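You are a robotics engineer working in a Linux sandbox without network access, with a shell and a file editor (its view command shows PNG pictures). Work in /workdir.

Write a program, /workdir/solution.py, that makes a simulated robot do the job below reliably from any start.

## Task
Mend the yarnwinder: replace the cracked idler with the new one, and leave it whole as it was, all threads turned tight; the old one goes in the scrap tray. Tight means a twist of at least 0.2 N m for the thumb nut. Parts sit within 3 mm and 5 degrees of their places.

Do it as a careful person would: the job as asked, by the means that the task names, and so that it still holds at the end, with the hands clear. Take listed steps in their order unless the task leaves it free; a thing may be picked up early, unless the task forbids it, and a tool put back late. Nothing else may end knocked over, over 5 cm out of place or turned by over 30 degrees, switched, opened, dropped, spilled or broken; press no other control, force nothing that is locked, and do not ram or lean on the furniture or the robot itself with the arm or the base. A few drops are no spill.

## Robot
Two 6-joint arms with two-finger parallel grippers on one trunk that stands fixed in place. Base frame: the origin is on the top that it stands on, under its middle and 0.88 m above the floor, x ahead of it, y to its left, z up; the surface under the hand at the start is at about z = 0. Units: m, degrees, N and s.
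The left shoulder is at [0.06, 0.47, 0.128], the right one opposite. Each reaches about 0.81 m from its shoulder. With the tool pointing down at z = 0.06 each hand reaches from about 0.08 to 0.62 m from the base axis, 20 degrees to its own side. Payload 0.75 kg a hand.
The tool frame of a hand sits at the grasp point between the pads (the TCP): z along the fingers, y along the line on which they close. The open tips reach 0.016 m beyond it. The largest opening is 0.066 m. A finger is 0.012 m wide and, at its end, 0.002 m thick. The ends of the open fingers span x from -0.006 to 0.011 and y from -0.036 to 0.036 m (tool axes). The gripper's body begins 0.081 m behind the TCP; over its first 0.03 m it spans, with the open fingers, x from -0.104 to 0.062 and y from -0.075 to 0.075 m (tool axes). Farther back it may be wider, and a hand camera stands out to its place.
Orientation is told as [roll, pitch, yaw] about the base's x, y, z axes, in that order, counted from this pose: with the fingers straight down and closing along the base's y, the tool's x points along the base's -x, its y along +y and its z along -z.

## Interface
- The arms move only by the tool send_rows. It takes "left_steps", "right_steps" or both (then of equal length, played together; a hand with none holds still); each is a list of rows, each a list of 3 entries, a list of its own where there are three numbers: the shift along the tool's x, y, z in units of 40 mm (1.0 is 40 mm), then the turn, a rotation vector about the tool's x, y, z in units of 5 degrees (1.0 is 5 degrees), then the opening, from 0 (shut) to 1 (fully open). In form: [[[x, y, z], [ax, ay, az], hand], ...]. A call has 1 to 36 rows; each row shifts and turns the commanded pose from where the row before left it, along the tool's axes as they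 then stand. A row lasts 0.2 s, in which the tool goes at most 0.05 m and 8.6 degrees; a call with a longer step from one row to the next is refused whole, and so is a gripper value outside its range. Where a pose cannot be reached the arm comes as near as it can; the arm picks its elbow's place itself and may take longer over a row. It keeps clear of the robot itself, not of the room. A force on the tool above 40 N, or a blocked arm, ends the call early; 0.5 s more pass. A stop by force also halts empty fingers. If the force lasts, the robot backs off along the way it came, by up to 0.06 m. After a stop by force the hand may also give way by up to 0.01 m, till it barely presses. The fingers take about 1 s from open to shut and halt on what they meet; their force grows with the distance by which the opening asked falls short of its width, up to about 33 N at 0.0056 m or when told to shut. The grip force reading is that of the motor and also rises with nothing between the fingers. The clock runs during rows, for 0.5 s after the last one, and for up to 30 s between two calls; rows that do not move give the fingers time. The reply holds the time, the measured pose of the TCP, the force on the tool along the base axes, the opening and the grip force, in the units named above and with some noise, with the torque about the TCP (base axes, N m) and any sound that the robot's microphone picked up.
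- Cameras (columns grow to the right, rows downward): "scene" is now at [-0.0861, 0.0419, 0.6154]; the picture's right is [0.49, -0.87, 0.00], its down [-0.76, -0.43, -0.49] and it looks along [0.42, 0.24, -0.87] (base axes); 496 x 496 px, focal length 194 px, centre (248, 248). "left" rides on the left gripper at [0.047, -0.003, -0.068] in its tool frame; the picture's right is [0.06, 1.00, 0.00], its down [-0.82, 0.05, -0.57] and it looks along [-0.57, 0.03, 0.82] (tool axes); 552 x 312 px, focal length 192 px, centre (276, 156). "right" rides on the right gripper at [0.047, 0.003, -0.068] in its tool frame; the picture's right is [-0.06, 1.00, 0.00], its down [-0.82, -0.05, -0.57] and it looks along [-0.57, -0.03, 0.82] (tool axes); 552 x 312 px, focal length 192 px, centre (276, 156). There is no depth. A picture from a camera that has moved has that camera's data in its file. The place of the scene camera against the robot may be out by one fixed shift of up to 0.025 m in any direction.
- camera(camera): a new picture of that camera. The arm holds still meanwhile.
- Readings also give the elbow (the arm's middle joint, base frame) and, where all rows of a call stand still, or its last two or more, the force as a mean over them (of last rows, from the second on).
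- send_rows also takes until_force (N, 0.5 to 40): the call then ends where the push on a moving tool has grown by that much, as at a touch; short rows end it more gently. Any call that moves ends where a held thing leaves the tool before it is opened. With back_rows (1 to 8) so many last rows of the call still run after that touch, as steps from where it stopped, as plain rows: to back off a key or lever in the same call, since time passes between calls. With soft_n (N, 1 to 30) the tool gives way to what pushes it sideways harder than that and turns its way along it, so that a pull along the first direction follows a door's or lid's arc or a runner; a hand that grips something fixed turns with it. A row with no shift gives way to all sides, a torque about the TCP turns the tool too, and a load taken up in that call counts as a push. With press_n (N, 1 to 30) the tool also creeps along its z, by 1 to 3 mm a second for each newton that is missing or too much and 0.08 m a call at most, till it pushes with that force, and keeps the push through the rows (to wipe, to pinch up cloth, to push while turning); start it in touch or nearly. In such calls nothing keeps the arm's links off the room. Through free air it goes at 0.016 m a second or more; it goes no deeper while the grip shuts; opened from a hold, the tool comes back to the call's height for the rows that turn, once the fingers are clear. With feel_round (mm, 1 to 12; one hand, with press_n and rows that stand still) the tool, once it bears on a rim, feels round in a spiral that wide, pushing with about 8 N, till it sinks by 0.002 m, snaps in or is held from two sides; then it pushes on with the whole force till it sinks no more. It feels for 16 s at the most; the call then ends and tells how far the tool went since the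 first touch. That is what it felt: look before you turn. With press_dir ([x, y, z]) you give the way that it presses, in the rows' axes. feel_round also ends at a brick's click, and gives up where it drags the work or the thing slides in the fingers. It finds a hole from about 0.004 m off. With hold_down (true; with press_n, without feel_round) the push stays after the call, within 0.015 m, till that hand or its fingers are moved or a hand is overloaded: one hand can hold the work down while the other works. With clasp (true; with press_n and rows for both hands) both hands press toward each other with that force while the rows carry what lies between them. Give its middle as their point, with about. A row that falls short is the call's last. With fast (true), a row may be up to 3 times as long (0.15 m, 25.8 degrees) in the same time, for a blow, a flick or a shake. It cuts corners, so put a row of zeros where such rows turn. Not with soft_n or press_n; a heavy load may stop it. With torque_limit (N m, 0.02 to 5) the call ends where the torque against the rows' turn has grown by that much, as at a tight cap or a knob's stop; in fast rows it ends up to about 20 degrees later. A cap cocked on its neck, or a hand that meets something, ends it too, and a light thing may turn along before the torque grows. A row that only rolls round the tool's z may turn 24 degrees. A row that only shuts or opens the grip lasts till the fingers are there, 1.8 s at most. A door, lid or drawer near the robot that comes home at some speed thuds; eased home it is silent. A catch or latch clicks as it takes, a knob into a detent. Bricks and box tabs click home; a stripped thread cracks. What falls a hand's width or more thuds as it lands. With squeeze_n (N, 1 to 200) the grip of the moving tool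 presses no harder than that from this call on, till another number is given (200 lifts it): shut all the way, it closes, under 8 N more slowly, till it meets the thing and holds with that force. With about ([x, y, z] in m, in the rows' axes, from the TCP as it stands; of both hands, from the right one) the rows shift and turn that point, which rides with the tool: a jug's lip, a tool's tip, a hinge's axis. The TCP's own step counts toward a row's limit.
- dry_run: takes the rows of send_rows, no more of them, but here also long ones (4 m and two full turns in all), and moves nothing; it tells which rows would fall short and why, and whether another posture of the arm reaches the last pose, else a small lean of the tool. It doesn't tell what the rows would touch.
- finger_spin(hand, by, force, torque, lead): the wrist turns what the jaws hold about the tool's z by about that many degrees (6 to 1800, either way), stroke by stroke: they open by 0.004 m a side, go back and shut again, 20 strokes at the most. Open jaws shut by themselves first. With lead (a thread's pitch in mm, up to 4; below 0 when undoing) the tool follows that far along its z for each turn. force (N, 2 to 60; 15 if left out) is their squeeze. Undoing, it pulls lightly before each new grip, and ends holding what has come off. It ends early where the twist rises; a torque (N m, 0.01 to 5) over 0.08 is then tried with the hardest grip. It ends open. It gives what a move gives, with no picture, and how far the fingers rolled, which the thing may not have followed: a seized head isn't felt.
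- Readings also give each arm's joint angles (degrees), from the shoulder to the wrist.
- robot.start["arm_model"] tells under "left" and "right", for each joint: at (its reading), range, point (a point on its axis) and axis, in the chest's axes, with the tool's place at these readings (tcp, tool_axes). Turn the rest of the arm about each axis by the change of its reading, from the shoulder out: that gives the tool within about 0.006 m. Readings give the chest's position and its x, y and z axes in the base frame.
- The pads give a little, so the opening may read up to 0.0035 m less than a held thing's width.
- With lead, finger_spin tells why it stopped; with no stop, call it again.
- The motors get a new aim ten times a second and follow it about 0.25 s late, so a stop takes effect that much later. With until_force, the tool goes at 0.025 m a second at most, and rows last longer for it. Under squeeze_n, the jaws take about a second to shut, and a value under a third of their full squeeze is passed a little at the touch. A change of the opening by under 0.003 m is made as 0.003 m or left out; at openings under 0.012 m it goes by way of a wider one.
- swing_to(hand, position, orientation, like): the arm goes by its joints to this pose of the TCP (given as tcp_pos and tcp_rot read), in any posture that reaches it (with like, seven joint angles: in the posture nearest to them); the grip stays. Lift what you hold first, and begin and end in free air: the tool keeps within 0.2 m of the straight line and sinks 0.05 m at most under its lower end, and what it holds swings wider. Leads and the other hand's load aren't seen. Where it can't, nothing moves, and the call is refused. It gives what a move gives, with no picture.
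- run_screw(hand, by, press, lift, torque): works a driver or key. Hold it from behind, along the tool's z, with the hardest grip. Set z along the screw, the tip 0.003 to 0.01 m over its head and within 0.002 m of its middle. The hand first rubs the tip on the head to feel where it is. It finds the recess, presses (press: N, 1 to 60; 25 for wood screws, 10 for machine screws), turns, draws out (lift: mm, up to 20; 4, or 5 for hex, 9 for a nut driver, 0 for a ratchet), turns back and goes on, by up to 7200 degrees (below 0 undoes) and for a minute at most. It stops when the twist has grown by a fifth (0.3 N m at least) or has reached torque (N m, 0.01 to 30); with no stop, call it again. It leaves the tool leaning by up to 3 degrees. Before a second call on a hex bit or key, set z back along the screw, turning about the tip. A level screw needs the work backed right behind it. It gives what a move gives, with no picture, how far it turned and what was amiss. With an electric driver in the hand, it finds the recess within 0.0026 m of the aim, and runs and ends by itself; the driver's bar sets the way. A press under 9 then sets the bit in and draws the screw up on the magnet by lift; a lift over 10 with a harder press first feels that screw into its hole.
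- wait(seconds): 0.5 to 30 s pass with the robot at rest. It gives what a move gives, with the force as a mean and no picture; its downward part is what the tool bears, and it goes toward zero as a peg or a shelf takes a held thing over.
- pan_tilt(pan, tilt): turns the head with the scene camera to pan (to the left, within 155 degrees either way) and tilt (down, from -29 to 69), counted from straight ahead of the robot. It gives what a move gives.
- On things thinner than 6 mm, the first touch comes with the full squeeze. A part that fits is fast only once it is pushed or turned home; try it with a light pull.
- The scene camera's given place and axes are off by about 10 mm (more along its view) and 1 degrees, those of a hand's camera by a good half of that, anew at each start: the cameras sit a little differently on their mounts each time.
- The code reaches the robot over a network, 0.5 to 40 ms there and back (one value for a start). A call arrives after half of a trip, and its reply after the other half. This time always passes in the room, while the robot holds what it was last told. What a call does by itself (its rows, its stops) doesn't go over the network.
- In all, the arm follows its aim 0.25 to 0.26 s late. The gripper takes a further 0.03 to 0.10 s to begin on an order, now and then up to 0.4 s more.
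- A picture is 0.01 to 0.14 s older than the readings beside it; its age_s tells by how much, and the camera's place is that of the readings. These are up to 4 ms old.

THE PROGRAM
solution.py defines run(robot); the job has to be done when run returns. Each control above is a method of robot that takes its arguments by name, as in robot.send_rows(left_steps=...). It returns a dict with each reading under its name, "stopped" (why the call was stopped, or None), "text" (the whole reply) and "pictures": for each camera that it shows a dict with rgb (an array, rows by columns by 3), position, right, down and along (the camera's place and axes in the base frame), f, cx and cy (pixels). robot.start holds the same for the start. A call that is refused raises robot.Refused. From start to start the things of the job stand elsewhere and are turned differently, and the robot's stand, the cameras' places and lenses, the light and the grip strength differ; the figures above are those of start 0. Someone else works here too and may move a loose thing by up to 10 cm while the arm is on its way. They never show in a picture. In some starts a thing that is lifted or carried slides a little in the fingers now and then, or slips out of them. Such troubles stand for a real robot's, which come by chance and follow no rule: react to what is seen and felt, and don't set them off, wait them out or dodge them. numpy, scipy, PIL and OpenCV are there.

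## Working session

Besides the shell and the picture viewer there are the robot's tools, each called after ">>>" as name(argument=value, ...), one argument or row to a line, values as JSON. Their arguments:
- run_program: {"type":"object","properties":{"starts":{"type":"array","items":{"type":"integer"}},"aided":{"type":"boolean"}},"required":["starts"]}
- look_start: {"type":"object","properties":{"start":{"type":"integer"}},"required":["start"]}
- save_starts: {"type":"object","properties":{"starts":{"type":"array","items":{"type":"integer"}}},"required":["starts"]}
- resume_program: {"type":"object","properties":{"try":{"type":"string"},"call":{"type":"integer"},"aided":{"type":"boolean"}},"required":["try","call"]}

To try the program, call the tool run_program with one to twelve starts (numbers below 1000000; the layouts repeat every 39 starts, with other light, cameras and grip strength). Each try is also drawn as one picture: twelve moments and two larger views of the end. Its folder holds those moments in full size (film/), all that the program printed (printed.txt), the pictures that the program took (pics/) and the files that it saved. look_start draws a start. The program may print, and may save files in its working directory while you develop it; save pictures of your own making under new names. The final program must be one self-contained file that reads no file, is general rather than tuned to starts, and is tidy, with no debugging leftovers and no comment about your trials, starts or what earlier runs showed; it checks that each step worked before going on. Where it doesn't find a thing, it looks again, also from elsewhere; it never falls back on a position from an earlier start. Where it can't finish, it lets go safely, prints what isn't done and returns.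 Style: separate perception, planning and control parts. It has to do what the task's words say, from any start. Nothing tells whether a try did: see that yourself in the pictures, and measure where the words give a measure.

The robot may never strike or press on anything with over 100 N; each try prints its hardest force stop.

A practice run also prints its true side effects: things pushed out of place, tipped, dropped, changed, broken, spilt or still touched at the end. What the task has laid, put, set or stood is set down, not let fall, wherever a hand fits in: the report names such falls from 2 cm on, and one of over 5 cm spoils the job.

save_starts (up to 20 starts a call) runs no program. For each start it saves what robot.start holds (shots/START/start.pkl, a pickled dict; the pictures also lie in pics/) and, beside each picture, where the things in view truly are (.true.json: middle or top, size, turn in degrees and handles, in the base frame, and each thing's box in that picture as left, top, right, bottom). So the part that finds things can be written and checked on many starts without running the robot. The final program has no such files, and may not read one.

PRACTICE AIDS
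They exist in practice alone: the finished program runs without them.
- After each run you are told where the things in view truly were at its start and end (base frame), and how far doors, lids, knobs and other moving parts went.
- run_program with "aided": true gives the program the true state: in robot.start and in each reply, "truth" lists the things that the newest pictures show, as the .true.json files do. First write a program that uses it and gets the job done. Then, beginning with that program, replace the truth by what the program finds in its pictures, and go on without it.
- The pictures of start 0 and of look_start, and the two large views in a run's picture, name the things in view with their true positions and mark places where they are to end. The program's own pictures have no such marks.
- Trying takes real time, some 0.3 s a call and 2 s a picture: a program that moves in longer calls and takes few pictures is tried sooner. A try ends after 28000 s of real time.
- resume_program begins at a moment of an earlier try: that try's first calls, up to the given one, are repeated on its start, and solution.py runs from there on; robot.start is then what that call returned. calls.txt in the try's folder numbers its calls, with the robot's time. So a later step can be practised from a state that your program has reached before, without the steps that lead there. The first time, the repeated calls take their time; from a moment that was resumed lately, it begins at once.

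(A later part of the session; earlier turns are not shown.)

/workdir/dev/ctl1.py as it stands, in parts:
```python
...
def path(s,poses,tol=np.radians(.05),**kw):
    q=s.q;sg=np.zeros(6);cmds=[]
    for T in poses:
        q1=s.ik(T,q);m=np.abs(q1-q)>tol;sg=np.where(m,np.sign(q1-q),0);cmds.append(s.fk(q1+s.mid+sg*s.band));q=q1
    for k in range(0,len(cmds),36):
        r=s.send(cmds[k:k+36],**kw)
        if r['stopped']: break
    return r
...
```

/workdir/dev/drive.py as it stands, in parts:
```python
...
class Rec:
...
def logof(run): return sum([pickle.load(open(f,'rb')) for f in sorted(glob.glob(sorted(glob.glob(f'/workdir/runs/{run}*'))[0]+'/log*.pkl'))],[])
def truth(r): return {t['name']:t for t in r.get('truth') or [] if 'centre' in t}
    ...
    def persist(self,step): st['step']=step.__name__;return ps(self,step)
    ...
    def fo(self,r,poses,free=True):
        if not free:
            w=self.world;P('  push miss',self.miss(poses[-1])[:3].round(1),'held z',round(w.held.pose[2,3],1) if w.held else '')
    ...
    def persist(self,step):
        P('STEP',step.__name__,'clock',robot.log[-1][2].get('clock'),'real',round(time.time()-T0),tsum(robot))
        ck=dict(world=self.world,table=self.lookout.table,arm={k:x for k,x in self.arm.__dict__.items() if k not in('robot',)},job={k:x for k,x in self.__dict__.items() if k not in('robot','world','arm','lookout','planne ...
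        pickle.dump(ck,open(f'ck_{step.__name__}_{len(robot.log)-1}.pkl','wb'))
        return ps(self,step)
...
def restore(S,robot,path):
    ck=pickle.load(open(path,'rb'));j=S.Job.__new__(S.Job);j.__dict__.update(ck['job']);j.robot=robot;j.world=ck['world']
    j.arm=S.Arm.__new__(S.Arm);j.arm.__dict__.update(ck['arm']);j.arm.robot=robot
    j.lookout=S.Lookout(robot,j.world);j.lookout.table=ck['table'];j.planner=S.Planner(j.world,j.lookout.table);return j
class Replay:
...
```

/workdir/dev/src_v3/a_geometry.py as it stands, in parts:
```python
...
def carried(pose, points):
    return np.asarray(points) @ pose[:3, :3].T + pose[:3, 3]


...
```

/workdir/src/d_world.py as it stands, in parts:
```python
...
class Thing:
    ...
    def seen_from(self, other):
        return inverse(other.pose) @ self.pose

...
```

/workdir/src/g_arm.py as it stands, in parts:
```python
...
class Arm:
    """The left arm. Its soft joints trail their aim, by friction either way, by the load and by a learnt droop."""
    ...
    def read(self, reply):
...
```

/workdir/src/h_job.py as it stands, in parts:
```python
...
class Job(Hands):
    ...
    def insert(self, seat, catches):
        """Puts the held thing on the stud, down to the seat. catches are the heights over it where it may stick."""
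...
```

```bash
cd /workdir; cat t11.py; tail -25 runs/047_start207/trace.txt | cut -c1-260; ls runs/047_start207 runs/047_start207/film; python3 - <<'E'
import sys;sys.path.insert(0,'/workdir/dev')
from drive import *
L=logof('047_start207')
print([(k,c[0]) for k,c in enumerate(L) if k>148])
for k in range(150,len(L)):
    t=truth(L[k][2])
    if L[k][0]=='camera' and 'wheel cover' in t: print(k,[t.get(n) for n in('wheel cover','winding cone','winder crank')]);break
E
```

```text
import sys; sys.path.insert(0,'dev')
from drive import *
import cv2
# t11 RUN call call ... : raw pictures
L=logof(sys.argv[1]);ims=[]
for k in map(int,sys.argv[2:]):
    im=np.ascontiguousarray(L[k][2]['pictures']['left']['rgb'][::-1,::-1,::-1]);cv2.putText(im,str(k),(5,20),0,.6,(0,255,255),2);ims.append(im)
sheet(ims,2 if len(ims)<7 else 3)
[163]   look cover NO cov2/55 cra6/41 con9/37 han148/156 ag [] d [0. 0. 0. 0.] tcp [ 30.8 -77.8 243.5 146.2   0.3] crank 0.1
[163]   look cover NO cov8/115 cra1/34 con8/44 han150/157 ag [] d [0. 0. 0. 0.] tcp [-408.   -21.6  243.5  -21.8    0.3] crank 0.1
[163]   look cover NO cov11/75 cra0/24 con2/35 han150/157 ag [] d [0. 0. 0. 0.] tcp [331.8 -21.1 243.5 179.2   0.3] crank 0.1
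[163]   route to [ 298.6  170.   240.  -128.6    0. ] z 243 243 243 243 243 243 243 rows 41
[166]   look cover NO cov45/95 cra0/34 con7/42 han145/162 ag [] d [0. 0. 0. 0.] tcp [-50.8   2.5 240.1  -2.3   0.1] crank 0.1
[166]   look cover NO cov8/49 cra10/39 con0/40 han146/163 ag [] d [0. 0. 0. 0.] tcp [-53.6 -57.2 240.1   3.7   0.1] crank 0.1
[166]   look cover NO cov4/83 cra0/0 con4/33 han146/163 ag [] d [0. 0. 0. 0.] tcp [346.3  38.5 240.1 105.7   0.1] crank 0.1
[166]   look cover NO cov5/48 cra8/38 con4/40 han146/163 ag [] d [0. 0. 0. 0.] tcp [-47.  -56.7 240.1  12.7   0.1] crank 0.1
[166]   route to [207.1 169.5 240.  -98.2   0. ] z 240 240 240 rows 13
[168]   look cover NO cov21/105 cra0/58 con2/45 han142/163 ag [] d [0. 0. 0. 0.] tcp [  4.2 -71.6 240.8  27.8   0.2] crank 0.1
[168]   look cover NO cov11/88 cra13/58 con1/47 han141/162 ag [] d [0. 0. 0. 0.] tcp [  -2.4 -119.6  240.8   30.8    0.2] crank 0.1
[168]   look cover NO cov25/83 cra0/0 con0/36 han142/163 ag [] d [0. 0. 0. 0.] tcp [280.5  48.7 240.8  96.8   0.2] crank 0.1
[168]   look cover NO cov3/40 cra2/36 con5/33 han142/163 ag [] d [0. 0. 0. 0.] tcp [-187.3   40.9  240.8 -104.2    0.2] crank 0.1
[168]   route to [209.7 359.7 240.  -36.4   0. ] z 241 241 241 241 rows 20
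[170]   look cover NO cov2/18 cra5/59 con0/0 han139/159 ag [] d [0. 0. 0. 0.] tcp [-151.7 -183.4  241.7   89.8    0.9] crank 0.1
[170]   look cover NO cov2/29 cra3/36 con2/20 han141/161 ag [] d [0. 0. 0. 0.] tcp [-121.7 -105.8  241.7   65.8    0.9] crank 0.1
[170]   look cover NO cov7/100 cra1/21 con10/35 han142/162 ag [] d [0. 0. 0. 0.] tcp [ 413.7    7.   241.7 -177.2    0.9] crank 0.1
[170]   look cover NO cov9/78 cra0/19 con3/36 han143/163 ag [] d [0. 0. 0. 0.] tcp [347.1 -20.3 241.7 179.8   0.9] crank 0.1
[170]   route to [ 272.2  374.8  240.  -116.4    0. ] z 242 242 242 242 242 rows 26
[172]   look cover NO cov13/67 cra0/44 con8/47 han142/159 ag [] d [0. 0. 0. 0.] tcp [-200.6 -140.2  241.6    9.7    0.7] crank 0.1
[172]   look cover NO cov27/74 cra0/2 con4/48 han136/154 ag [] d [0. 0. 0. 0.] tcp [-167.4 -232.4  241.6   21.7    0.7] crank 0.1
[172]   look cover NO cov10/91 cra1/33 con1/42 han142/159 ag [] d [0. 0. 0. 0.] tcp [-102.4  101.   241.6 -137.2    0.7] crank 0.1
[172]   look cover NO cov14/80 cra0/7 con6/37 han145/163 ag [] d [0. 0. 0. 0.] tcp [320.4  52.3 241.6 111.8   0.7] crank 0.1
[172] PRINT Stopped, because the cover was not found. Not done: park works, remove old idler, fit new idler, refit works, set crank, refit nut, scrap old idler, set crank yarbas[171,91,59]y-111t0 newidl[243,298,8]y-80t0 whecov[295,113,27]y-134t90 thunut[303,28
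[173]   push miss [ 0.2 -0.  -2.1] held z 
runs/047_start207:
calls.txt
ck_make_new_idler_handy_16.pkl
ck_park_works_138.pkl
ck_remove_nut_16.pkl
ck_survey_0.pkl
film
film.png
log.pkl
log_0120.pkl
pics
printed.txt
solution.py
src.py
trace.txt

runs/047_start207/film:
00_0s.png
01_36s.png
02_66s.png
03_85s.png
04_110s.png
05_130s.png
06_166s.png
07_197s.png
08_246s.png
09_290s.png
10_366s.png
11_433s.png
[(149, 'send_rows'), (150, 'send_rows'), (151, 'camera'), (152, 'send_rows'), (153, 'send_rows'), (154, 'send_rows'), (155, 'send_rows'), (156, 'send_rows'), (157, 'send_rows'), (158, 'camera'), (159, 'send_rows'), (160, 'send_rows'), (161, 'camera'), (162, 'send_rows'), (163, 'camera'), (164, 'send_rows'), (165, 'send_rows'), (166, 'camera'), (167, 'send_rows'), (168, 'camera'), (169, 'send_rows'), (170, 'camera'), (171, 'send_rows'), (172, 'camera'), (173, 'send_rows')]
151 [{'name': 'wheel cover', 'centre': [0.177, 0.105, 0.062], 'size': [0.192, 0.054, 0.009], 'yaw': -111.0, 'tilt': 0, 'foot_top_z': [0.057, 0.066]}, {'name': 'winding cone', 'centre': [0.158, 0.057, 0.108], 'size': [0.048, 0.046, 0.084], 'yaw': -111.0, 'tilt': 0, 'foot_top_z': [0.066, 0.15]}, {'name': 'winder crank', 'centre': [0.203, 0.172, 0.096], 'size': [0.067, 0.022, 0.06], 'yaw': -111.0, 'tilt': 0, 'foot_top_z': [0.066, 0.126]}]
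```

```bash
cd /workdir; python3 t11.py 047_start207 158 161 163 166 168 170; python3 - <<'E'
import sys;sys.path.insert(0,'/workdir/dev')
from drive import *
L=logof('047_start207')
for k in (158,166):
    t=truth(L[k][2])
    print(k,*[t.get(n) for n in('wheel cover','winding cone','winder crank','drive wheel','spindle wheel')],list(t),sep='\n')
E
grep -nE "route|PRINT|load" runs/047_start207/trace.txt | sed -n '/\[15[0-3]\]/p' | cut -c1-200
```

```text
158
{'name': 'wheel cover', 'centre': [0.295, 0.113, 0.027], 'size': [0.192, 0.054, 0.009], 'yaw': -134.0, 'tilt': 90, 'foot_top_z': [0.0, 0.054]}
{'name': 'winding cone', 'centre': [0.294, 0.042, 0.03], 'size': [0.048, 0.046, 0.084], 'yaw': -135.0, 'tilt': 86, 'foot_top_z': [-0.001, 0.061]}
{'name': 'winder crank', 'centre': [0.37, 0.136, 0.02], 'size': [0.067, 0.022, 0.06], 'yaw': -137.0, 'tilt': 92, 'foot_top_z': [0.001, 0.039]}
{'name': 'drive wheel', 'centre': [0.324, 0.153, 0.027], 'size': [0.054, 0.054, 0.068], 'yaw': -137.0, 'tilt': 92, 'foot_top_z': [-0.007, 0.06]}
{'name': 'spindle wheel', 'centre': [0.254, 0.08, 0.026], 'size': [0.038, 0.038, 0.068], 'yaw': -135.0, 'tilt': 86, 'foot_top_z': [0.001, 0.052]}
['yarnwinder base', 'drive wheel', 'spindle wheel', 'new idler', 'wheel cover', 'thumb nut', 'winder crank', 'winding cone', 'cracked idler', 'scrap tray', 'yarnwinder leaflet', 'bag sealer plug', 'kitchen scale tare button', 'kitchen scale', 'paste pot']
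166
{'name': 'wheel cover', 'centre': [0.295, 0.113, 0.027], 'size': [0.192, 0.054, 0.009], 'yaw': -134.0, 'tilt': 90, 'foot_top_z': [0.0, 0.054]}
{'name': 'winding cone', 'centre': [0.294, 0.042, 0.03], 'size': [0.048, 0.046, 0.084], 'yaw': -135.0, 'tilt': 86, 'foot_top_z': [-0.001, 0.061]}
{'name': 'winder crank', 'centre': [0.37, 0.136, 0.02], 'size': [0.067, 0.022, 0.06], 'yaw': -137.0, 'tilt': 92, 'foot_top_z': [0.001, 0.039]}
{'name': 'drive wheel', 'centre': [0.324, 0.153, 0.027], 'size': [0.054, 0.054, 0.068], 'yaw': -137.0, 'tilt': 92, 'foot_top_z': [-0.007, 0.06]}
{'name': 'spindle wheel', 'centre': [0.254, 0.08, 0.026], 'size': [0.038, 0.038, 0.068], 'yaw': -135.0, 'tilt': 86, 'foot_top_z': [0.001, 0.052]}
['yarnwinder base', 'drive wheel', 'spindle wheel', 'new idler', 'wheel cover', 'thumb nut', 'winder crank', 'winding cone', 'cracked idler', 'scrap tray', 'bag sealer plug', 'yarnwinder leaflet', 'kitchen scale tare button', 'kitchen scale', 'paste pot']
120:[151]   load cover cov111/111 cra21/21 con32/39 [ 12.2  -0.3 -61.9   0.    0.5] w 53.2
122:[151]   route to [ 386.   190.1  270.  -145.6    0.5] z 83 147 147 147 206 rows 7 23
123:[153] PRINT Beginning anew, because the cover slipped out of the fingers. yarbas[171,91,59]y-111t0 newidl[243,298,8]y-80t0 whecov[295,113,27]y-134t90 thunut[303,28,7]y138t0 wincra[370,136,20]y-137
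```

View /workdir/v/a.png

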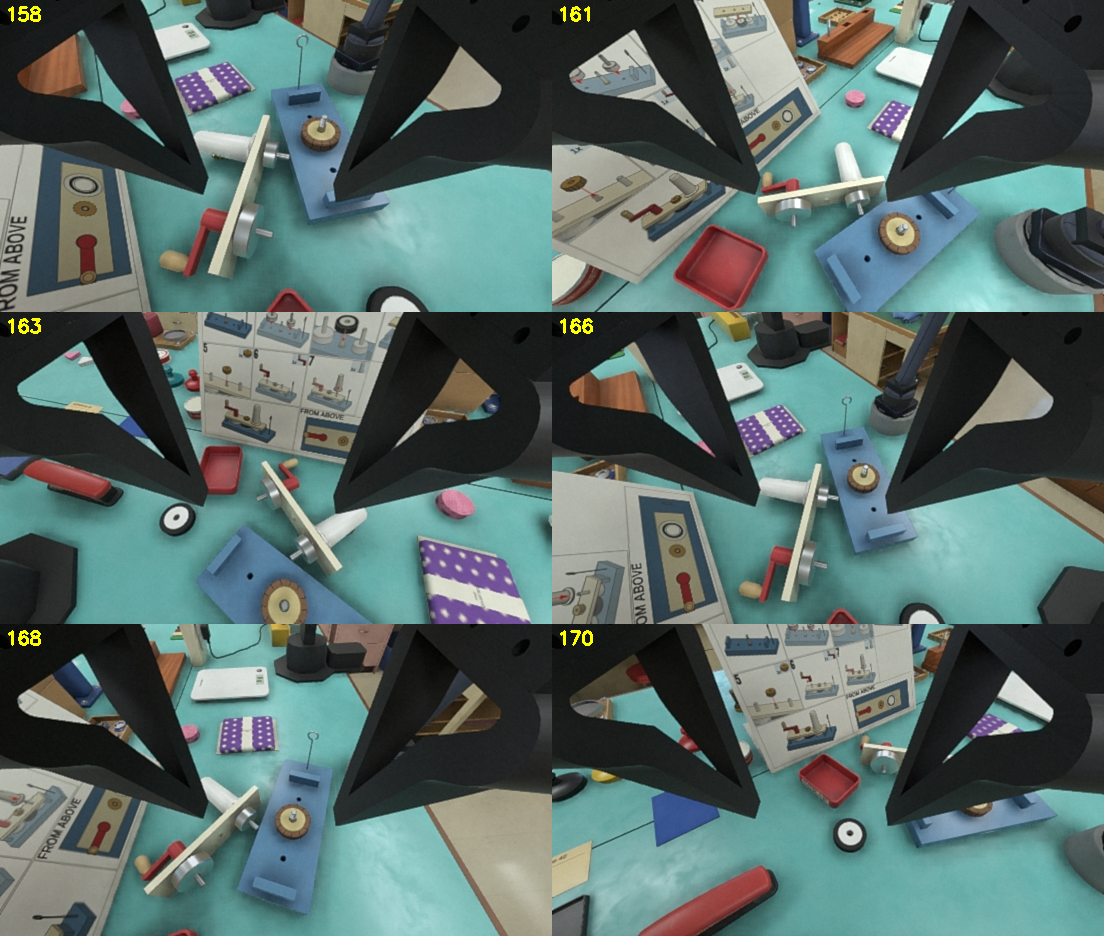

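```bash
cd /workdir; cat > t29.py <<'E'
import sys,re,glob,types;sys.path.insert(0,'dev')
from drive import *
def load(d):
    m=types.ModuleType('sol');sys.modules['sol']=m;exec(compile(open(d+'/src.py').read(),d+'/src.py','exec'),m.__dict__);return m
for run in sys.argv[1:]:
  for d in sorted(glob.glob(f'runs/{run}*')):
    ck=glob.glob(d+'/ck_refit_works_*.pkl')
    if not ck: continue
    S=load(d);k=int(re.findall(r'_(\d+)\.pkl',ck[0])[0]);R=Replay(logof(d[5:]));R.k=k
    j=restore(S,R,ck[0]);w=j.world;fo=S.Arm.follow;st={'n':0};se=S.Arm.settle
    def feet():
        f=lambda t:S.carried(t.seen_from(w.base),(0,0,9))
        c=w.cover.seen_from(w.base)
        return f"spindle {(f(w.cone)-(S.SPINDLE_X,0,9)).round(1)} drive {(f(w.crank)-(S.DRIVE_X,0,9)).round(1)} | cover-only sp {(S.carried(c,(S.SPINDLE_X,0,9))-(S.SPINDLE_X,0,9))[:2].round(1)} dr {(S.carried(c,(S.DRIVE_X,0,9))-(S.DRIVE_X,0,9))[:2].round(1)} | cone at disc {(S.carried(w.cone.local,(0,0,57))-(47,0,57)).round(1)}"
    def settle(self,goal,within=.7):
        se(self,goal,within)
        if within==.45: st['n']=1;print(d[5:],'over',feet())
    def follow(self,poses,free=True):
        fo(self,poses,free)
        if not free and 0<st['n']<3: print('      push',st['n'],feet());st['n']+=1
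    S.Arm.settle=settle;S.Arm.follow=follow
    try: j.persist(j.refit_works)
    except R.End as e: print(e)
E
(OMP_NUM_THREADS=1 python3 t29.py 048 047 044 > /tmp/a.txt 2>&1 &  OMP_NUM_THREADS=1 python3 t29.py 045 > /tmp/b.txt 2>&1; wait); cat /tmp/a.txt /tmp/b.txt | cut -c1-190
```

```text
048_start111 over spindle [ 0.8  0.5 24.3] drive [ 1.   0.7 22.6] | cover-only sp [0.7 0.7] dr [0.7 0.8] | cone at disc [ 0.4  0.2 -0.6]
      push 1 spindle [ 0.5  0.  14.2] drive [ 0.7  0.3 12.6] | cover-only sp [0.4 0.2] dr [0.4 0.4] | cone at disc [ 0.4  0.2 -0.6]
      push 2 spindle [ 0.6  0.9 11.4] drive [0.7 1.2 9.4] | cover-only sp [0.4 1.1] dr [0.4 1.3] | cone at disc [ 0.4  0.2 -0.6]
048_start111 over spindle [ 0.4  0.1 22.8] drive [ 0.6  0.  21.4] | cover-only sp [0.2 0.3] dr [0.2 0.1] | cone at disc [ 0.6  0.1 -0.8]
      push 1 spindle [ 0.  -0.6 13. ] drive [ 0.1 -0.5 11.3] | cover-only sp [-0.2 -0.4] dr [-0.2 -0.4] | cone at disc [ 0.6  0.1 -0.8]
      push 2 spindle [-0.  -0.7  8.3] drive [ 0.1 -0.6  6.9] | cover-only sp [-0.3 -0.5] dr [-0.3 -0.5] | cone at disc [ 0.6  0.1 -0.8]
048_start207 over spindle [-0.1  0.2 21.3] drive [-0.3  0.2 20.7] | cover-only sp [-0.3 -0.2] dr [-0.3  0. ] | cone at disc [ 0.3  0.5 -1.3]
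      push 1 spindle [ 1.9  2.3 15.5] drive [ 1.7  2.3 14.1] | cover-only sp [1.7 1.9] dr [1.7 2. ] | cone at disc [ 0.3  0.5 -1.3]
      push 2 spindle [ 1.9  2.4 11.7] drive [ 1.7  2.3 10.5] | cover-only sp [1.6 2. ] dr [1.6 2.1] | cone at disc [ 0.3  0.5 -1.3]
048_start207 over spindle [ 0.   0.2 21.9] drive [-0.1  0.1 21. ] | cover-only sp [-0.1 -0.2] dr [-0.1 -0.1] | cone at disc [ 0.1  0.5 -1.3]
      push 1 spindle [ 0.9  1.  15.3] drive [ 0.8  1.1 14.3] | cover-only sp [0.7 0.7] dr [0.7 0.9] | cone at disc [ 0.1  0.5 -1.3]
      push 2 spindle [0.6 1.1 8.2] drive [0.5 1.2 7.2] | cover-only sp [0.5 0.8] dr [0.5 0.9] | cone at disc [ 0.1  0.5 -1.3]
048_start374 over spindle [-1.4  0.2 26.1] drive [ 0.2  0.  21.6] | cover-only sp [-0.1  0.4] dr [-0.1  0.1] | cone at disc [ 0.3 -0.4  2.3]
      push 1 spindle [-0.2  0.2 19.3] drive [ 1.4  0.4 14. ] | cover-only sp [1.1 0.4] dr [1.1 0.5] | cone at disc [ 0.3 -0.4  2.3]
      push 2 spindle [ 0.6 -0.3 15.8] drive [ 2.3  0.  10.3] | cover-only sp [ 1.9 -0.1] dr [1.9 0.1] | cone at disc [ 0.3 -0.4  2.3]
048_start374 over spindle [-1.  -0.7 26.4] drive [ 0.7 -0.8 21.6] | cover-only sp [ 0.4 -0.5] dr [ 0.4 -0.7] | cone at disc [ 0.1 -0.4  2.3]
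      push 1 spindle [-1.3 -0.5 16.8] drive [ 0.3 -0.2 12.7] | cover-only sp [-0.  -0.3] dr [-0.  -0.1] | cone at disc [ 0.1 -0.4  2.3]
      push 2 spindle [-1.5 -0.5 11.4] drive [0.1 0.  7.5] | cover-only sp [-0.2 -0.3] dr [-0.2  0.1] | cone at disc [ 0.1 -0.4  2.3]
047_start368 over spindle [-0.2  0.6 26.3] drive [ 0.2  0.2 21.6] | cover-only sp [-0.1  0.5] dr [-0.1  0.3] | cone at disc [ 1.5 -0.6  2.6]
      push 1 spindle [ 0.2  0.8 18.1] drive [ 0.6  0.8 13.1] | cover-only sp [0.3 0.7] dr [0.3 0.9] | cone at disc [ 1.5 -0.6  2.6]
      push 2 spindle [ 0.5  0.9 16.1] drive [ 0.9  0.8 10.7] | cover-only sp [0.6 0.7] dr [0.6 0.9] | cone at disc [ 1.5 -0.6  2.6]
047_start371 over spindle [ 0.2 -0.  22.9] drive [-0.2  1.  23.4] | cover-only sp [0.1 0. ] dr [0.1 0. ] | cone at disc [ 0.2 -0.4 -1.1]
      push 1 spindle [ 0.1  0.2 14.2] drive [-0.3  1.2 14.7] | cover-only sp [-0.   0.2] dr [-0.   0.3] | cone at disc [ 0.2 -0.4 -1.1]
      push 2 spindle [-0.1 -0.3 11.6] drive [-0.5  0.8 12.1] | cover-only sp [-0.2 -0.3] dr [-0.2 -0.2] | cone at disc [ 0.2 -0.4 -1.1]
047_start374 over spindle [-0.2  0.3 25.2] drive [ 0.3  0.2 21.2] | cover-only sp [0.1 0.5] dr [0.1 0.5] | cone at disc [ 0.2 -0.6  2. ]
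      push 1 spindle [ 1.4  0.2 19.4] drive [ 2.   0.1 14.5] | cover-only sp [1.7 0.4] dr [1.7 0.3] | cone at disc [ 0.2 -0.6  2. ]
      push 2 spindle [ 1.3  0.1 15.2] drive [ 1.8  0.  10.3] | cover-only sp [1.6 0.3] dr [1.6 0.3] | cone at disc [ 0.2 -0.6  2. ]
047_start374 over spindle [-0.1  0.4 24.4] drive [ 0.4 -0.  20.8] | cover-only sp [0.2 0.7] dr [0.2 0.3] | cone at disc [ 0.2 -0.7  1.7]
      push 1 spindle [-0.   0.4 17.7] drive [ 0.5  0.1 13.6] | cover-only sp [0.3 0.7] dr [0.3 0.4] | cone at disc [ 0.2 -0.7  1.7]
      push 2 spindle [ 1.2  0.3 16.9] drive [ 1.7  0.1 12. ] | cover-only sp [1.5 0.6] dr [1.5 0.4] | cone at disc [ 0.2 -0.7  1.7]
047_start374 over spindle [-0.7 -0.3 25.2] drive [-0.  -0.5 21.8] | cover-only sp [-0.3  0.1] dr [-0.3 -0.2] | cone at disc [ 0.  -0.7  1.6]
      push 1 spindle [-0.6 -0.1 17.5] drive [ 0.1 -0.2 13.2] | cover-only sp [-0.2  0.3] dr [-0.2  0.1] | cone at disc [ 0.  -0.7  1.6]
      push 2 spindle [-0.1 -0.3 14.6] drive [ 0.7 -0.3  9.8] | cover-only sp [0.3 0.1] dr [ 0.3 -0. ] | cone at disc [ 0.  -0.7  1.6]
047_start374 over spindle [-1.3 -0.5 24.2] drive [-0.7 -0.4 21. ] | cover-only sp [-1.  -0.1] dr [-1.  -0.1] | cone at disc [-0.  -0.8  1.6]
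      push 1 spindle [-0.6 -0.8 17. ] drive [ 0.  -0.5 13.7] | cover-only sp [-0.3 -0.3] dr [-0.3 -0.3] | cone at disc [-0.  -0.8  1.6]
      push 2 spindle [ 0.9 -0.8 16.5] drive [ 1.6 -0.6 12.4] | cover-only sp [ 1.3 -0.3] dr [ 1.3 -0.3] | cone at disc [-0.  -0.8  1.6]
Beginning anew, because the cover does not go on.
047_start374 over spindle [-0.6 -0.7 24.6] drive [ 0.1 -0.3 20.8] | cover-only sp [-0.2 -0.2] dr [-0.2 -0. ] | cone at disc [-0.1 -0.8  1.6]
      push 1 spindle [ 0.1 -0.3 17.6] drive [ 0.8 -0.2 13.7] | cover-only sp [0.4 0.2] dr [0.4 0. ] | cone at disc [-0.1 -0.8  1.6]
      push 2 spindle [ 0.7 -0.1 14.5] drive [ 1.4 -0.1 10.2] | cover-only sp [1.  0.3] dr [1.1 0.2] | cone at disc [-0.1 -0.8  1.6]
044_start111 over spindle [-0.7  1.3 22. ] drive [-0.2  1.1 21.2] | cover-only sp [-0.7  1. ] dr [-0.7  1.1] | cone at disc [ 0.3  0.5 -1.3]
      push 1 spindle [-0.6  1.1 13.4] drive [-0.1  0.9 12.6] | cover-only sp [-0.7  0.8] dr [-0.7  0.9] | cone at disc [ 0.3  0.5 -1.3]
      push 2 spindle [-0.7  0.3  7.7] drive [-0.2 -0.1  6.5] | cover-only sp [-0.7  0. ] dr [-0.7 -0.1] | cone at disc [ 0.3  0.5 -1.3]
044_start176 over spindle [-1.   0.7 23.5] drive [-0.2  1.4 21.3] | cover-only sp [ 0.4 -0.1] dr [ 0.4 -0. ] | cone at disc [-0.2  0.7  0. ]
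      push 1 spindle [-1.6 -0.3 12.8] drive [-0.7  0.5 10.8] | cover-only sp [-0.2 -1. ] dr [-0.2 -0.9] | cone at disc [-0.2  0.7  0. ]
      push 2 spindle [-1.9 -0.5  8.5] drive [-1.1  0.4  6.5] | cover-only sp [-0.5 -1.2] dr [-0.5 -1.1] | cone at disc [-0.2  0.7  0. ]
044_start64 over spindle [-0.1 -0.1 22.8] drive [ 0.3  0.2 21.4] | cover-only sp [-0.1  0.1] dr [-0.1  0.3] | cone at disc [-0.1  0.2 -0.8]
      push 1 spindle [ 0.3  0.3 13.5] drive [ 0.7  0.4 12.3] | cover-only sp [0.3 0.6] dr [0.3 0.5] | cone at disc [-0.1  0.2 -0.8]
      push 2 spindle [0.1 0.3 8.1] drive [0.4 0.3 6.8] | cover-only sp [0.  0.5] dr [0.  0.4] | cone at disc [-0.1  0.2 -0.8]
044_start70 over spindle [-0.9  0.7 21.5] drive [-0.4  0.8 20.7] | cover-only sp [-0.5  0.8] dr [-0.5  0.8] | cone at disc [ 0.1 -0.4 -0.8]
      push 1 spindle [-0.9  0.6 16.3] drive [-0.3  0.6 15.3] | cover-only sp [-0.4  0.7] dr [-0.4  0.6] | cone at disc [ 0.1 -0.4 -0.8]
      push 2 spindle [-0.   0.1 12.2] drive [ 0.5 -0.1 11. ] | cover-only sp [0.4 0.2] dr [ 0.4 -0.1] | cone at disc [ 0.1 -0.4 -0.8]
044_start70 over spindle [-0.3 -0.4 23.1] drive [ 0.2 -0.5 21.6] | cover-only sp [ 0.1 -0.3] dr [ 0.1 -0.5] | cone at disc [ 0.1 -0.3 -0.8]
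      push 1 spindle [ 0.6  0.2 16.1] drive [ 1.1  0.4 14.1] | cover-only sp [0.9 0.2] dr [0.9 0.3] | cone at disc [ 0.1 -0.3 -0.8]
      push 2 spindle [ 0.7  0.2 12.6] drive [ 1.2  0.2 10.4] | cover-only sp [1.  0.2] dr [1.1 0.1] | cone at disc [ 0.1 -0.3 -0.8]
044_start72 over spindle [-0.1 -0.2 21.9] drive [ 0.4 -0.6 20.8] | cover-only sp [-0.2 -0.4] dr [-0.2 -0.5] | cone at disc [ 0.1  0.2 -1. ]
      push 1 spindle [-0.2 -0.1 12.9] drive [ 0.3 -0.6 12. ] | cover-only sp [-0.4 -0.4] dr [-0.4 -0.6] | cone at disc [ 0.1  0.2 -1. ]
      push 2 spindle [-0.1 -0.2  8.1] drive [ 0.3 -0.7  7.2] | cover-only sp [-0.3 -0.5] dr [-0.3 -0.6] | cone at disc [ 0.1  0.2 -1. ]
045_start102 over spindle [-0.2 -1.  23.6] drive [ 0.  -0.6 20.3] | cover-only sp [-0.3 -0.5] dr [-0.3 -0.5] | cone at disc [ 0.3 -0.1  1.4]
      push 1 spindle [ 0.6 -0.  17.8] drive [ 0.9  0.5 14.2] | cover-only sp [0.5 0.5] dr [0.5 0.5] | cone at disc [ 0.3 -0.1  1.4]
      push 2 spindle [ 0.3 -0.2 12.2] drive [0.5 0.4 8.4] | cover-only sp [0.2 0.3] dr [0.2 0.4] | cone at disc [ 0.3 -0.1  1.4]
045_start160 over spindle [-2.  -1.1 23.3] drive [-0.2 -0.2 21.6] | cover-only sp [-0.5 -0. ] dr [-0.5 -0.1] | cone at disc [-0.5 -0.8  0.1]
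      push 1 spindle [-1.8 -1.2 14.7] drive [ 0.  -0.3 13. ] | cover-only sp [-0.2 -0.2] dr [-0.2 -0.2] | cone at disc [-0.5 -0.8  0.1]
      push 2 spindle [-0.9 -1.  12.2] drive [ 0.9  0.1 10.5] | cover-only sp [0.6 0. ] dr [0.6 0.2] | cone at disc [-0.5 -0.8  0.1]
045_start160 over spindle [-2.  -0.9 22.8] drive [ 0.1  0.2 21. ] | cover-only sp [-0.4  0.1] dr [-0.4  0.2] | cone at disc [-0.5 -0.8  0. ]
      push 1 spindle [-0.8 -1.9 13.1] drive [ 1.3 -0.7 10.8] | cover-only sp [ 0.8 -0.9] dr [ 0.8 -0.7] | cone at disc [-0.5 -0.8  0. ]
      push 2 spindle [-1.  -1.3  8. ] drive [ 1.1 -0.1  5.6] | cover-only sp [ 0.6 -0.3] dr [ 0.6 -0.1] | cone at disc [-0.5 -0.8  0. ]
Beginning anew, because the cover slipped out of the fingers.
045_start175 over spindle [ 0.7  2.6 26.1] drive [ 1.1  2.2 22.3] | cover-only sp [0.8 2. ] dr [0.8 2. ] | cone at disc [ 0.1 -0.3  1.7]
      push 1 spindle [ 1.2  1.4 19.1] drive [ 1.6  1.  14.7] | cover-only sp [1.2 0.9] dr [1.2 0.8] | cone at disc [ 0.1 -0.3  1.7]
      push 2 spindle [ 2.   1.2 15.4] drive [ 2.4  1.  10.9] | cover-only sp [2.  0.7] dr [2.  0.8] | cone at disc [ 0.1 -0.3  1.7]
045_start175 over spindle [-0.8  1.3 24.7] drive [-1.1  1.1 21. ] | cover-only sp [-0.8  0.7] dr [-0.8  0.9] | cone at disc [ 0.2 -0.3  1.8]
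      push 1 spindle [ 1.2  1.  18.1] drive [ 0.9  0.7 13.7] | cover-only sp [1.2 0.4] dr [1.2 0.6] | cone at disc [ 0.2 -0.3  1.8]
      push 2 spindle [ 1.7  1.1 15.5] drive [ 1.4  0.9 10.9] | cover-only sp [1.7 0.4] dr [1.7 0.7] | cone at disc [ 0.2 -0.3  1.8]
045_start200 over spindle [ 0.1  1.4 26.8] drive [ 1.5  1.1 22.1] | cover-only sp [0.9 0.9] dr [0.9 0.8] | cone at disc [ 0.1 -0.3  2.2]
      push 1 spindle [ 0.8  0.9 18.4] drive [ 2.3  0.7 13.5] | cover-only sp [1.6 0.5] dr [1.6 0.4] | cone at disc [ 0.1 -0.3  2.2]
      push 2 spindle [ 1.   0.9 15.5] drive [ 2.5  0.7 10.5] | cover-only sp [1.8 0.4] dr [1.8 0.4] | cone at disc [ 0.1 -0.3  2.2]
045_start200 over spindle [-0.9  0.4 25.1] drive [ 0.5  0.8 20.8] | cover-only sp [-0. -0.] dr [-0.   0.1] | cone at disc [ 0.1 -0.3  2.3]
      push 1 spindle [-1.3 -0.  15.5] drive [ 0.1  0.7 11.2] | cover-only sp [-0.5 -0.4] dr [-0.5 -0. ] | cone at disc [ 0.1 -0.3  2.3]
      push 2 spindle [-1.5  0.2 10.4] drive [-0.1  0.4  6. ] | cover-only sp [-0.6 -0.2] dr [-0.6 -0.3] | cone at disc [ 0.1 -0.3  2.3]
045_start201 over spindle [-0.2  0.5 21.2] drive [ 0.6  0.  20.7] | cover-only sp [0.1 0.3] dr [ 0.1 -0.1] | cone at disc [-3.1  0.2 -1.5]
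      push 1 spindle [-0.8 -0.1 12.3] drive [ 0.  -0.4 11.8] | cover-only sp [-0.5 -0.4] dr [-0.5 -0.4] | cone at disc [-3.1  0.2 -1.5]
      push 2 spindle [-0.4  0.3  7. ] drive [0.4 0.  6.4] | cover-only sp [-0.1  0. ] dr [-0.1 -0. ] | cone at disc [-3.1  0.2 -1.5]
045_start202 over spindle [-1.3  0.2 26.3] drive [-0.5 -0.  21.6] | cover-only sp [-0.8 -0.1] dr [-0.8  0. ] | cone at disc [ 1.4 -0.5  2.9]
      push 1 spindle [ 0.   0.4 18.5] drive [ 0.8  0.3 13.1] | cover-only sp [0.5 0.2] dr [0.5 0.3] | cone at disc [ 1.4 -0.5  2.9]
      push 2 spindle [-0.4  0.4 12.8] drive [0.4 0.1 7.4] | cover-only sp [0.1 0.1] dr [0.1 0.1] | cone at disc [ 1.4 -0.5  2.9]
045_start203 over spindle [-0.7 -0.4 25.3] drive [ 0.2  0.5 20.8] | cover-only sp [ 0.1 -0.1] dr [0.1 0.5] | cone at disc [ 0.8 -0.4  2. ]
      push 1 spindle [-0.5 -0.8 16.7] drive [ 0.4  0.2 12.3] | cover-only sp [ 0.3 -0.5] dr [0.3 0.3] | cone at disc [ 0.8 -0.4  2. ]
      push 2 spindle [-0.3 -0.5 10.4] drive [0.6 0.3 6.2] | cover-only sp [ 0.5 -0.2] dr [0.5 0.3] | cone at disc [ 0.8 -0.4  2. ]
045_start204 over spindle [-0.7 -0.1 27.2] drive [ 0.6 -0.  21.7] | cover-only sp [-0.  -0.2] dr [-0.  -0.1] | cone at disc [ 0.8 -0.3  3.2]
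      push 1 spindle [-1.1  0.8 18.2] drive [ 0.2  0.9 13.1] | cover-only sp [-0.4  0.7] dr [-0.4  0.8] | cone at disc [ 0.8 -0.3  3.2]
      push 2 spindle [-0.2  0.6 11.3] drive [1.  0.6 6.5] | cover-only sp [0.4 0.5] dr [0.4 0.6] | cone at disc [ 0.8 -0.3  3.2]
045_start205 over spindle [-0.7  1.  23. ] drive [ 0.2  0.2 21.2] | cover-only sp [0.4 0.1] dr [0.4 0.1] | cone at disc [-0.4  0.6 -0.4]
      push 1 spindle [-0.1  0.6 16.5] drive [ 0.8 -0.2 14.5] | cover-only sp [ 1.  -0.2] dr [ 1.  -0.3] | cone at disc [-0.4  0.6 -0.4]
      push 2 spindle [-0.4  1.3  9.3] drive [0.6 0.4 7.6] | cover-only sp [0.8 0.5] dr [0.8 0.4] | cone at disc [-0.4  0.6 -0.4]
045_start206 over spindle [-2.7 -0.2 21.5] drive [-0.5  1.  20.1] | cover-only sp [-1.6 -0.2] dr [-1.6 -0. ] | cone at disc [-0.2 -0.4 -0.3]
      push 1 spindle [-1.7 -0.5 17.1] drive [ 0.6  1.1 14.9] | cover-only sp [-0.6 -0.5] dr [-0.6  0.1] | cone at disc [-0.2 -0.4 -0.3]
      push 2 spindle [-1.1 -0.6 13.6] drive [ 1.1  1.  11.2] | cover-only sp [-0.  -0.5] dr [-0. -0.] | cone at disc [-0.2 -0.4 -0.3]
045_start207 over spindle [-1.  -0.  24.6] drive [-0.6  0.4 20.9] | cover-only sp [-0.7  0.4] dr [-0.7  0.4] | cone at disc [ 0.1 -0.7  1.5]
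      push 1 spindle [-0.9 -0.6 17. ] drive [-0.4 -0.1 13.1] | cover-only sp [-0.5 -0.2] dr [-0.5 -0.1] | cone at disc [ 0.1 -0.7  1.5]
      push 2 spindle [-0.7 -0.2 10.7] drive [-0.2  0.2  7.1] | cover-only sp [-0.3  0.1] dr [-0.3  0.2] | cone at disc [ 0.1 -0.7  1.5]
045_start208 over spindle [ 0.2 -0.  22.8] drive [ 0.2 -0.3 22.3] | cover-only sp [ 0.1 -0. ] dr [ 0.1 -0.2] | cone at disc [-0.3  0.5 -1.2]
      push 1 spindle [-0.3 -0.4 14.3] drive [-0.3 -0.3 13.5] | cover-only sp [-0.4 -0.4] dr [-0.4 -0.2] | cone at disc [-0.3  0.5 -1.2]
      push 2 spindle [0.5 0.3 8.3] drive [0.5 0.4 7.7] | cover-only sp [0.3 0.4] dr [0.4 0.5] | cone at disc [-0.3  0.5 -1.2]
```

```bash
cd /workdir; cp -r src dev/src_v4; cat dev/ed.py; for d in runs/045* runs/047* runs/048*; do echo "$(basename $d) idler: $(awk '/STEP fit_new_idler/,/STEP refit_works/' $d/trace.txt | grep push | sed -E 's/.*miss \[ *([^ ]+) +([^ ]+) +([^] ]+) *\] held z (.*)/\4(\3)/' | tail -n +2 | tr '\n' ' ') nut: $(awk '/STEP refit_nut/,/STEP scrap/' $d/trace.txt | grep push | sed -E 's/.*miss \[ *([^ ]+) +([^ ]+) +([^] ]+) *\] held z (.*)/\4(\3)/' | tail -n +2| tr '\n' ' ')"; done | cut -c1-220
```

```text
def sub(p,*pairs):
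    p='/workdir/'+p;s=open(p).read()
    for a,b in pairs:
        assert s.count(a)==1,(p,s.count(a),a);s=s.replace(a,b)
    open(p,'w').write(s)
045_start102 idler: 60.2(0.3) 51.1(-3.1) 27.5(-2.6)  nut: 62.4(-1.9) 62.5(-2.2) 
045_start160 idler: 59.8(0.7) 48.0(0.) 27.8(-2.8)  nut: (-9.4) 10.3(0.7) 62.5(-2.) 62.5(-2.2) 
045_start175 idler: 59.8(0.7) 48.1(-0.1) 27.1(-2.1)  nut: 62.5(-2.) 62.5(-2.2) 
045_start200 idler: 60.3(0.2) 48.4(-0.4) 28.2(-3.2)  nut: 62.9(-2.4) 62.9(-2.6) 
045_start201 idler: 59.4(1.1) 54.3(-6.3) 54.1(-6.1) 46.0(2.1) 28.6(-3.6)  nut: 65.4(-4.9) 61.9(-1.4) 61.9(-1.6) 
045_start202 idler: 60.5(0.) 47.5(0.5) 27.8(-2.8)  nut: 62.1(-1.6) 62.1(-1.8) 
045_start203 idler: 60.2(0.3) 48.9(-0.9) 27.9(-3.)  nut: 13.0(-2.) 62.5(-2.) 62.5(-2.2) 
045_start204 idler: 60.4(0.1) 54.8(-6.8) 54.4(-6.4) 54.3(-6.3) 46.1(1.9) 28.8(-3.8)  nut: 62.1(-1.6) 62.1(-1.8) 
045_start205 idler: 60.9(-0.4) 48.5(-0.5) 28.2(-3.2)  nut: 61.7(-1.2) 61.7(-1.4) 
045_start206 idler: 61.4(-0.9) 49.7(-1.7) 27.7(-2.7)  nut: 62.3(-1.8) 62.4(-2.1) 
045_start207 idler: 60.2(0.3) 46.5(1.5) 27.7(-2.7)  nut: 62.3(-1.8) 62.3(-2.) 
045_start208 idler: 60.5(-0.) 48.0(-0.) 27.4(-2.4)  nut: 62.4(-1.9) 62.4(-2.1) 
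047_start207 idler:  nut: 
047_start368 idler: 59.0(1.5) 53.2(-5.2) 52.6(-4.7) 45.6(2.4) 27.6(-2.6)  nut: 0.2(-2.8) (-0.5) 11.4(-0.4) 62.3(-1.8) 62.3(-2.) 
047_start371 idler: 59.0(1.5) 47.5(0.5) 27.5(-2.5)  nut: 0.0(-2.5) (-1.4) 11.4(-0.4) 61.9(-1.4) 61.9(-1.6) 
047_start374 idler: 11.8(-1.1) 1.5(-3.6) (4.3) 8.8(2.2) 61.4(-0.9) 46.9(1.1) 27.7(-2.7)  nut: -0.4(-2.1) (-0.8) 12.8(-1.8) 62.5(-2.) 62.5(-2.2) 
048_start111 idler: 60.2(0.3) 52.9(-4.9) 51.1(-3.1) 27.5(-2.5)  nut: 62.6(-2.1) 62.6(-2.3) 
048_start207 idler: 59.9(0.6) 46.7(1.3) 28.9(-3.9)  nut: 62.4(-1.9) 62.3(-2.) 
048_start374 idler: 59.9(0.7) 47.3(0.8) 28.0(-3.)  nut: 8.8(2.2) 62.3(-1.8) 62.4(-2.1) 
```

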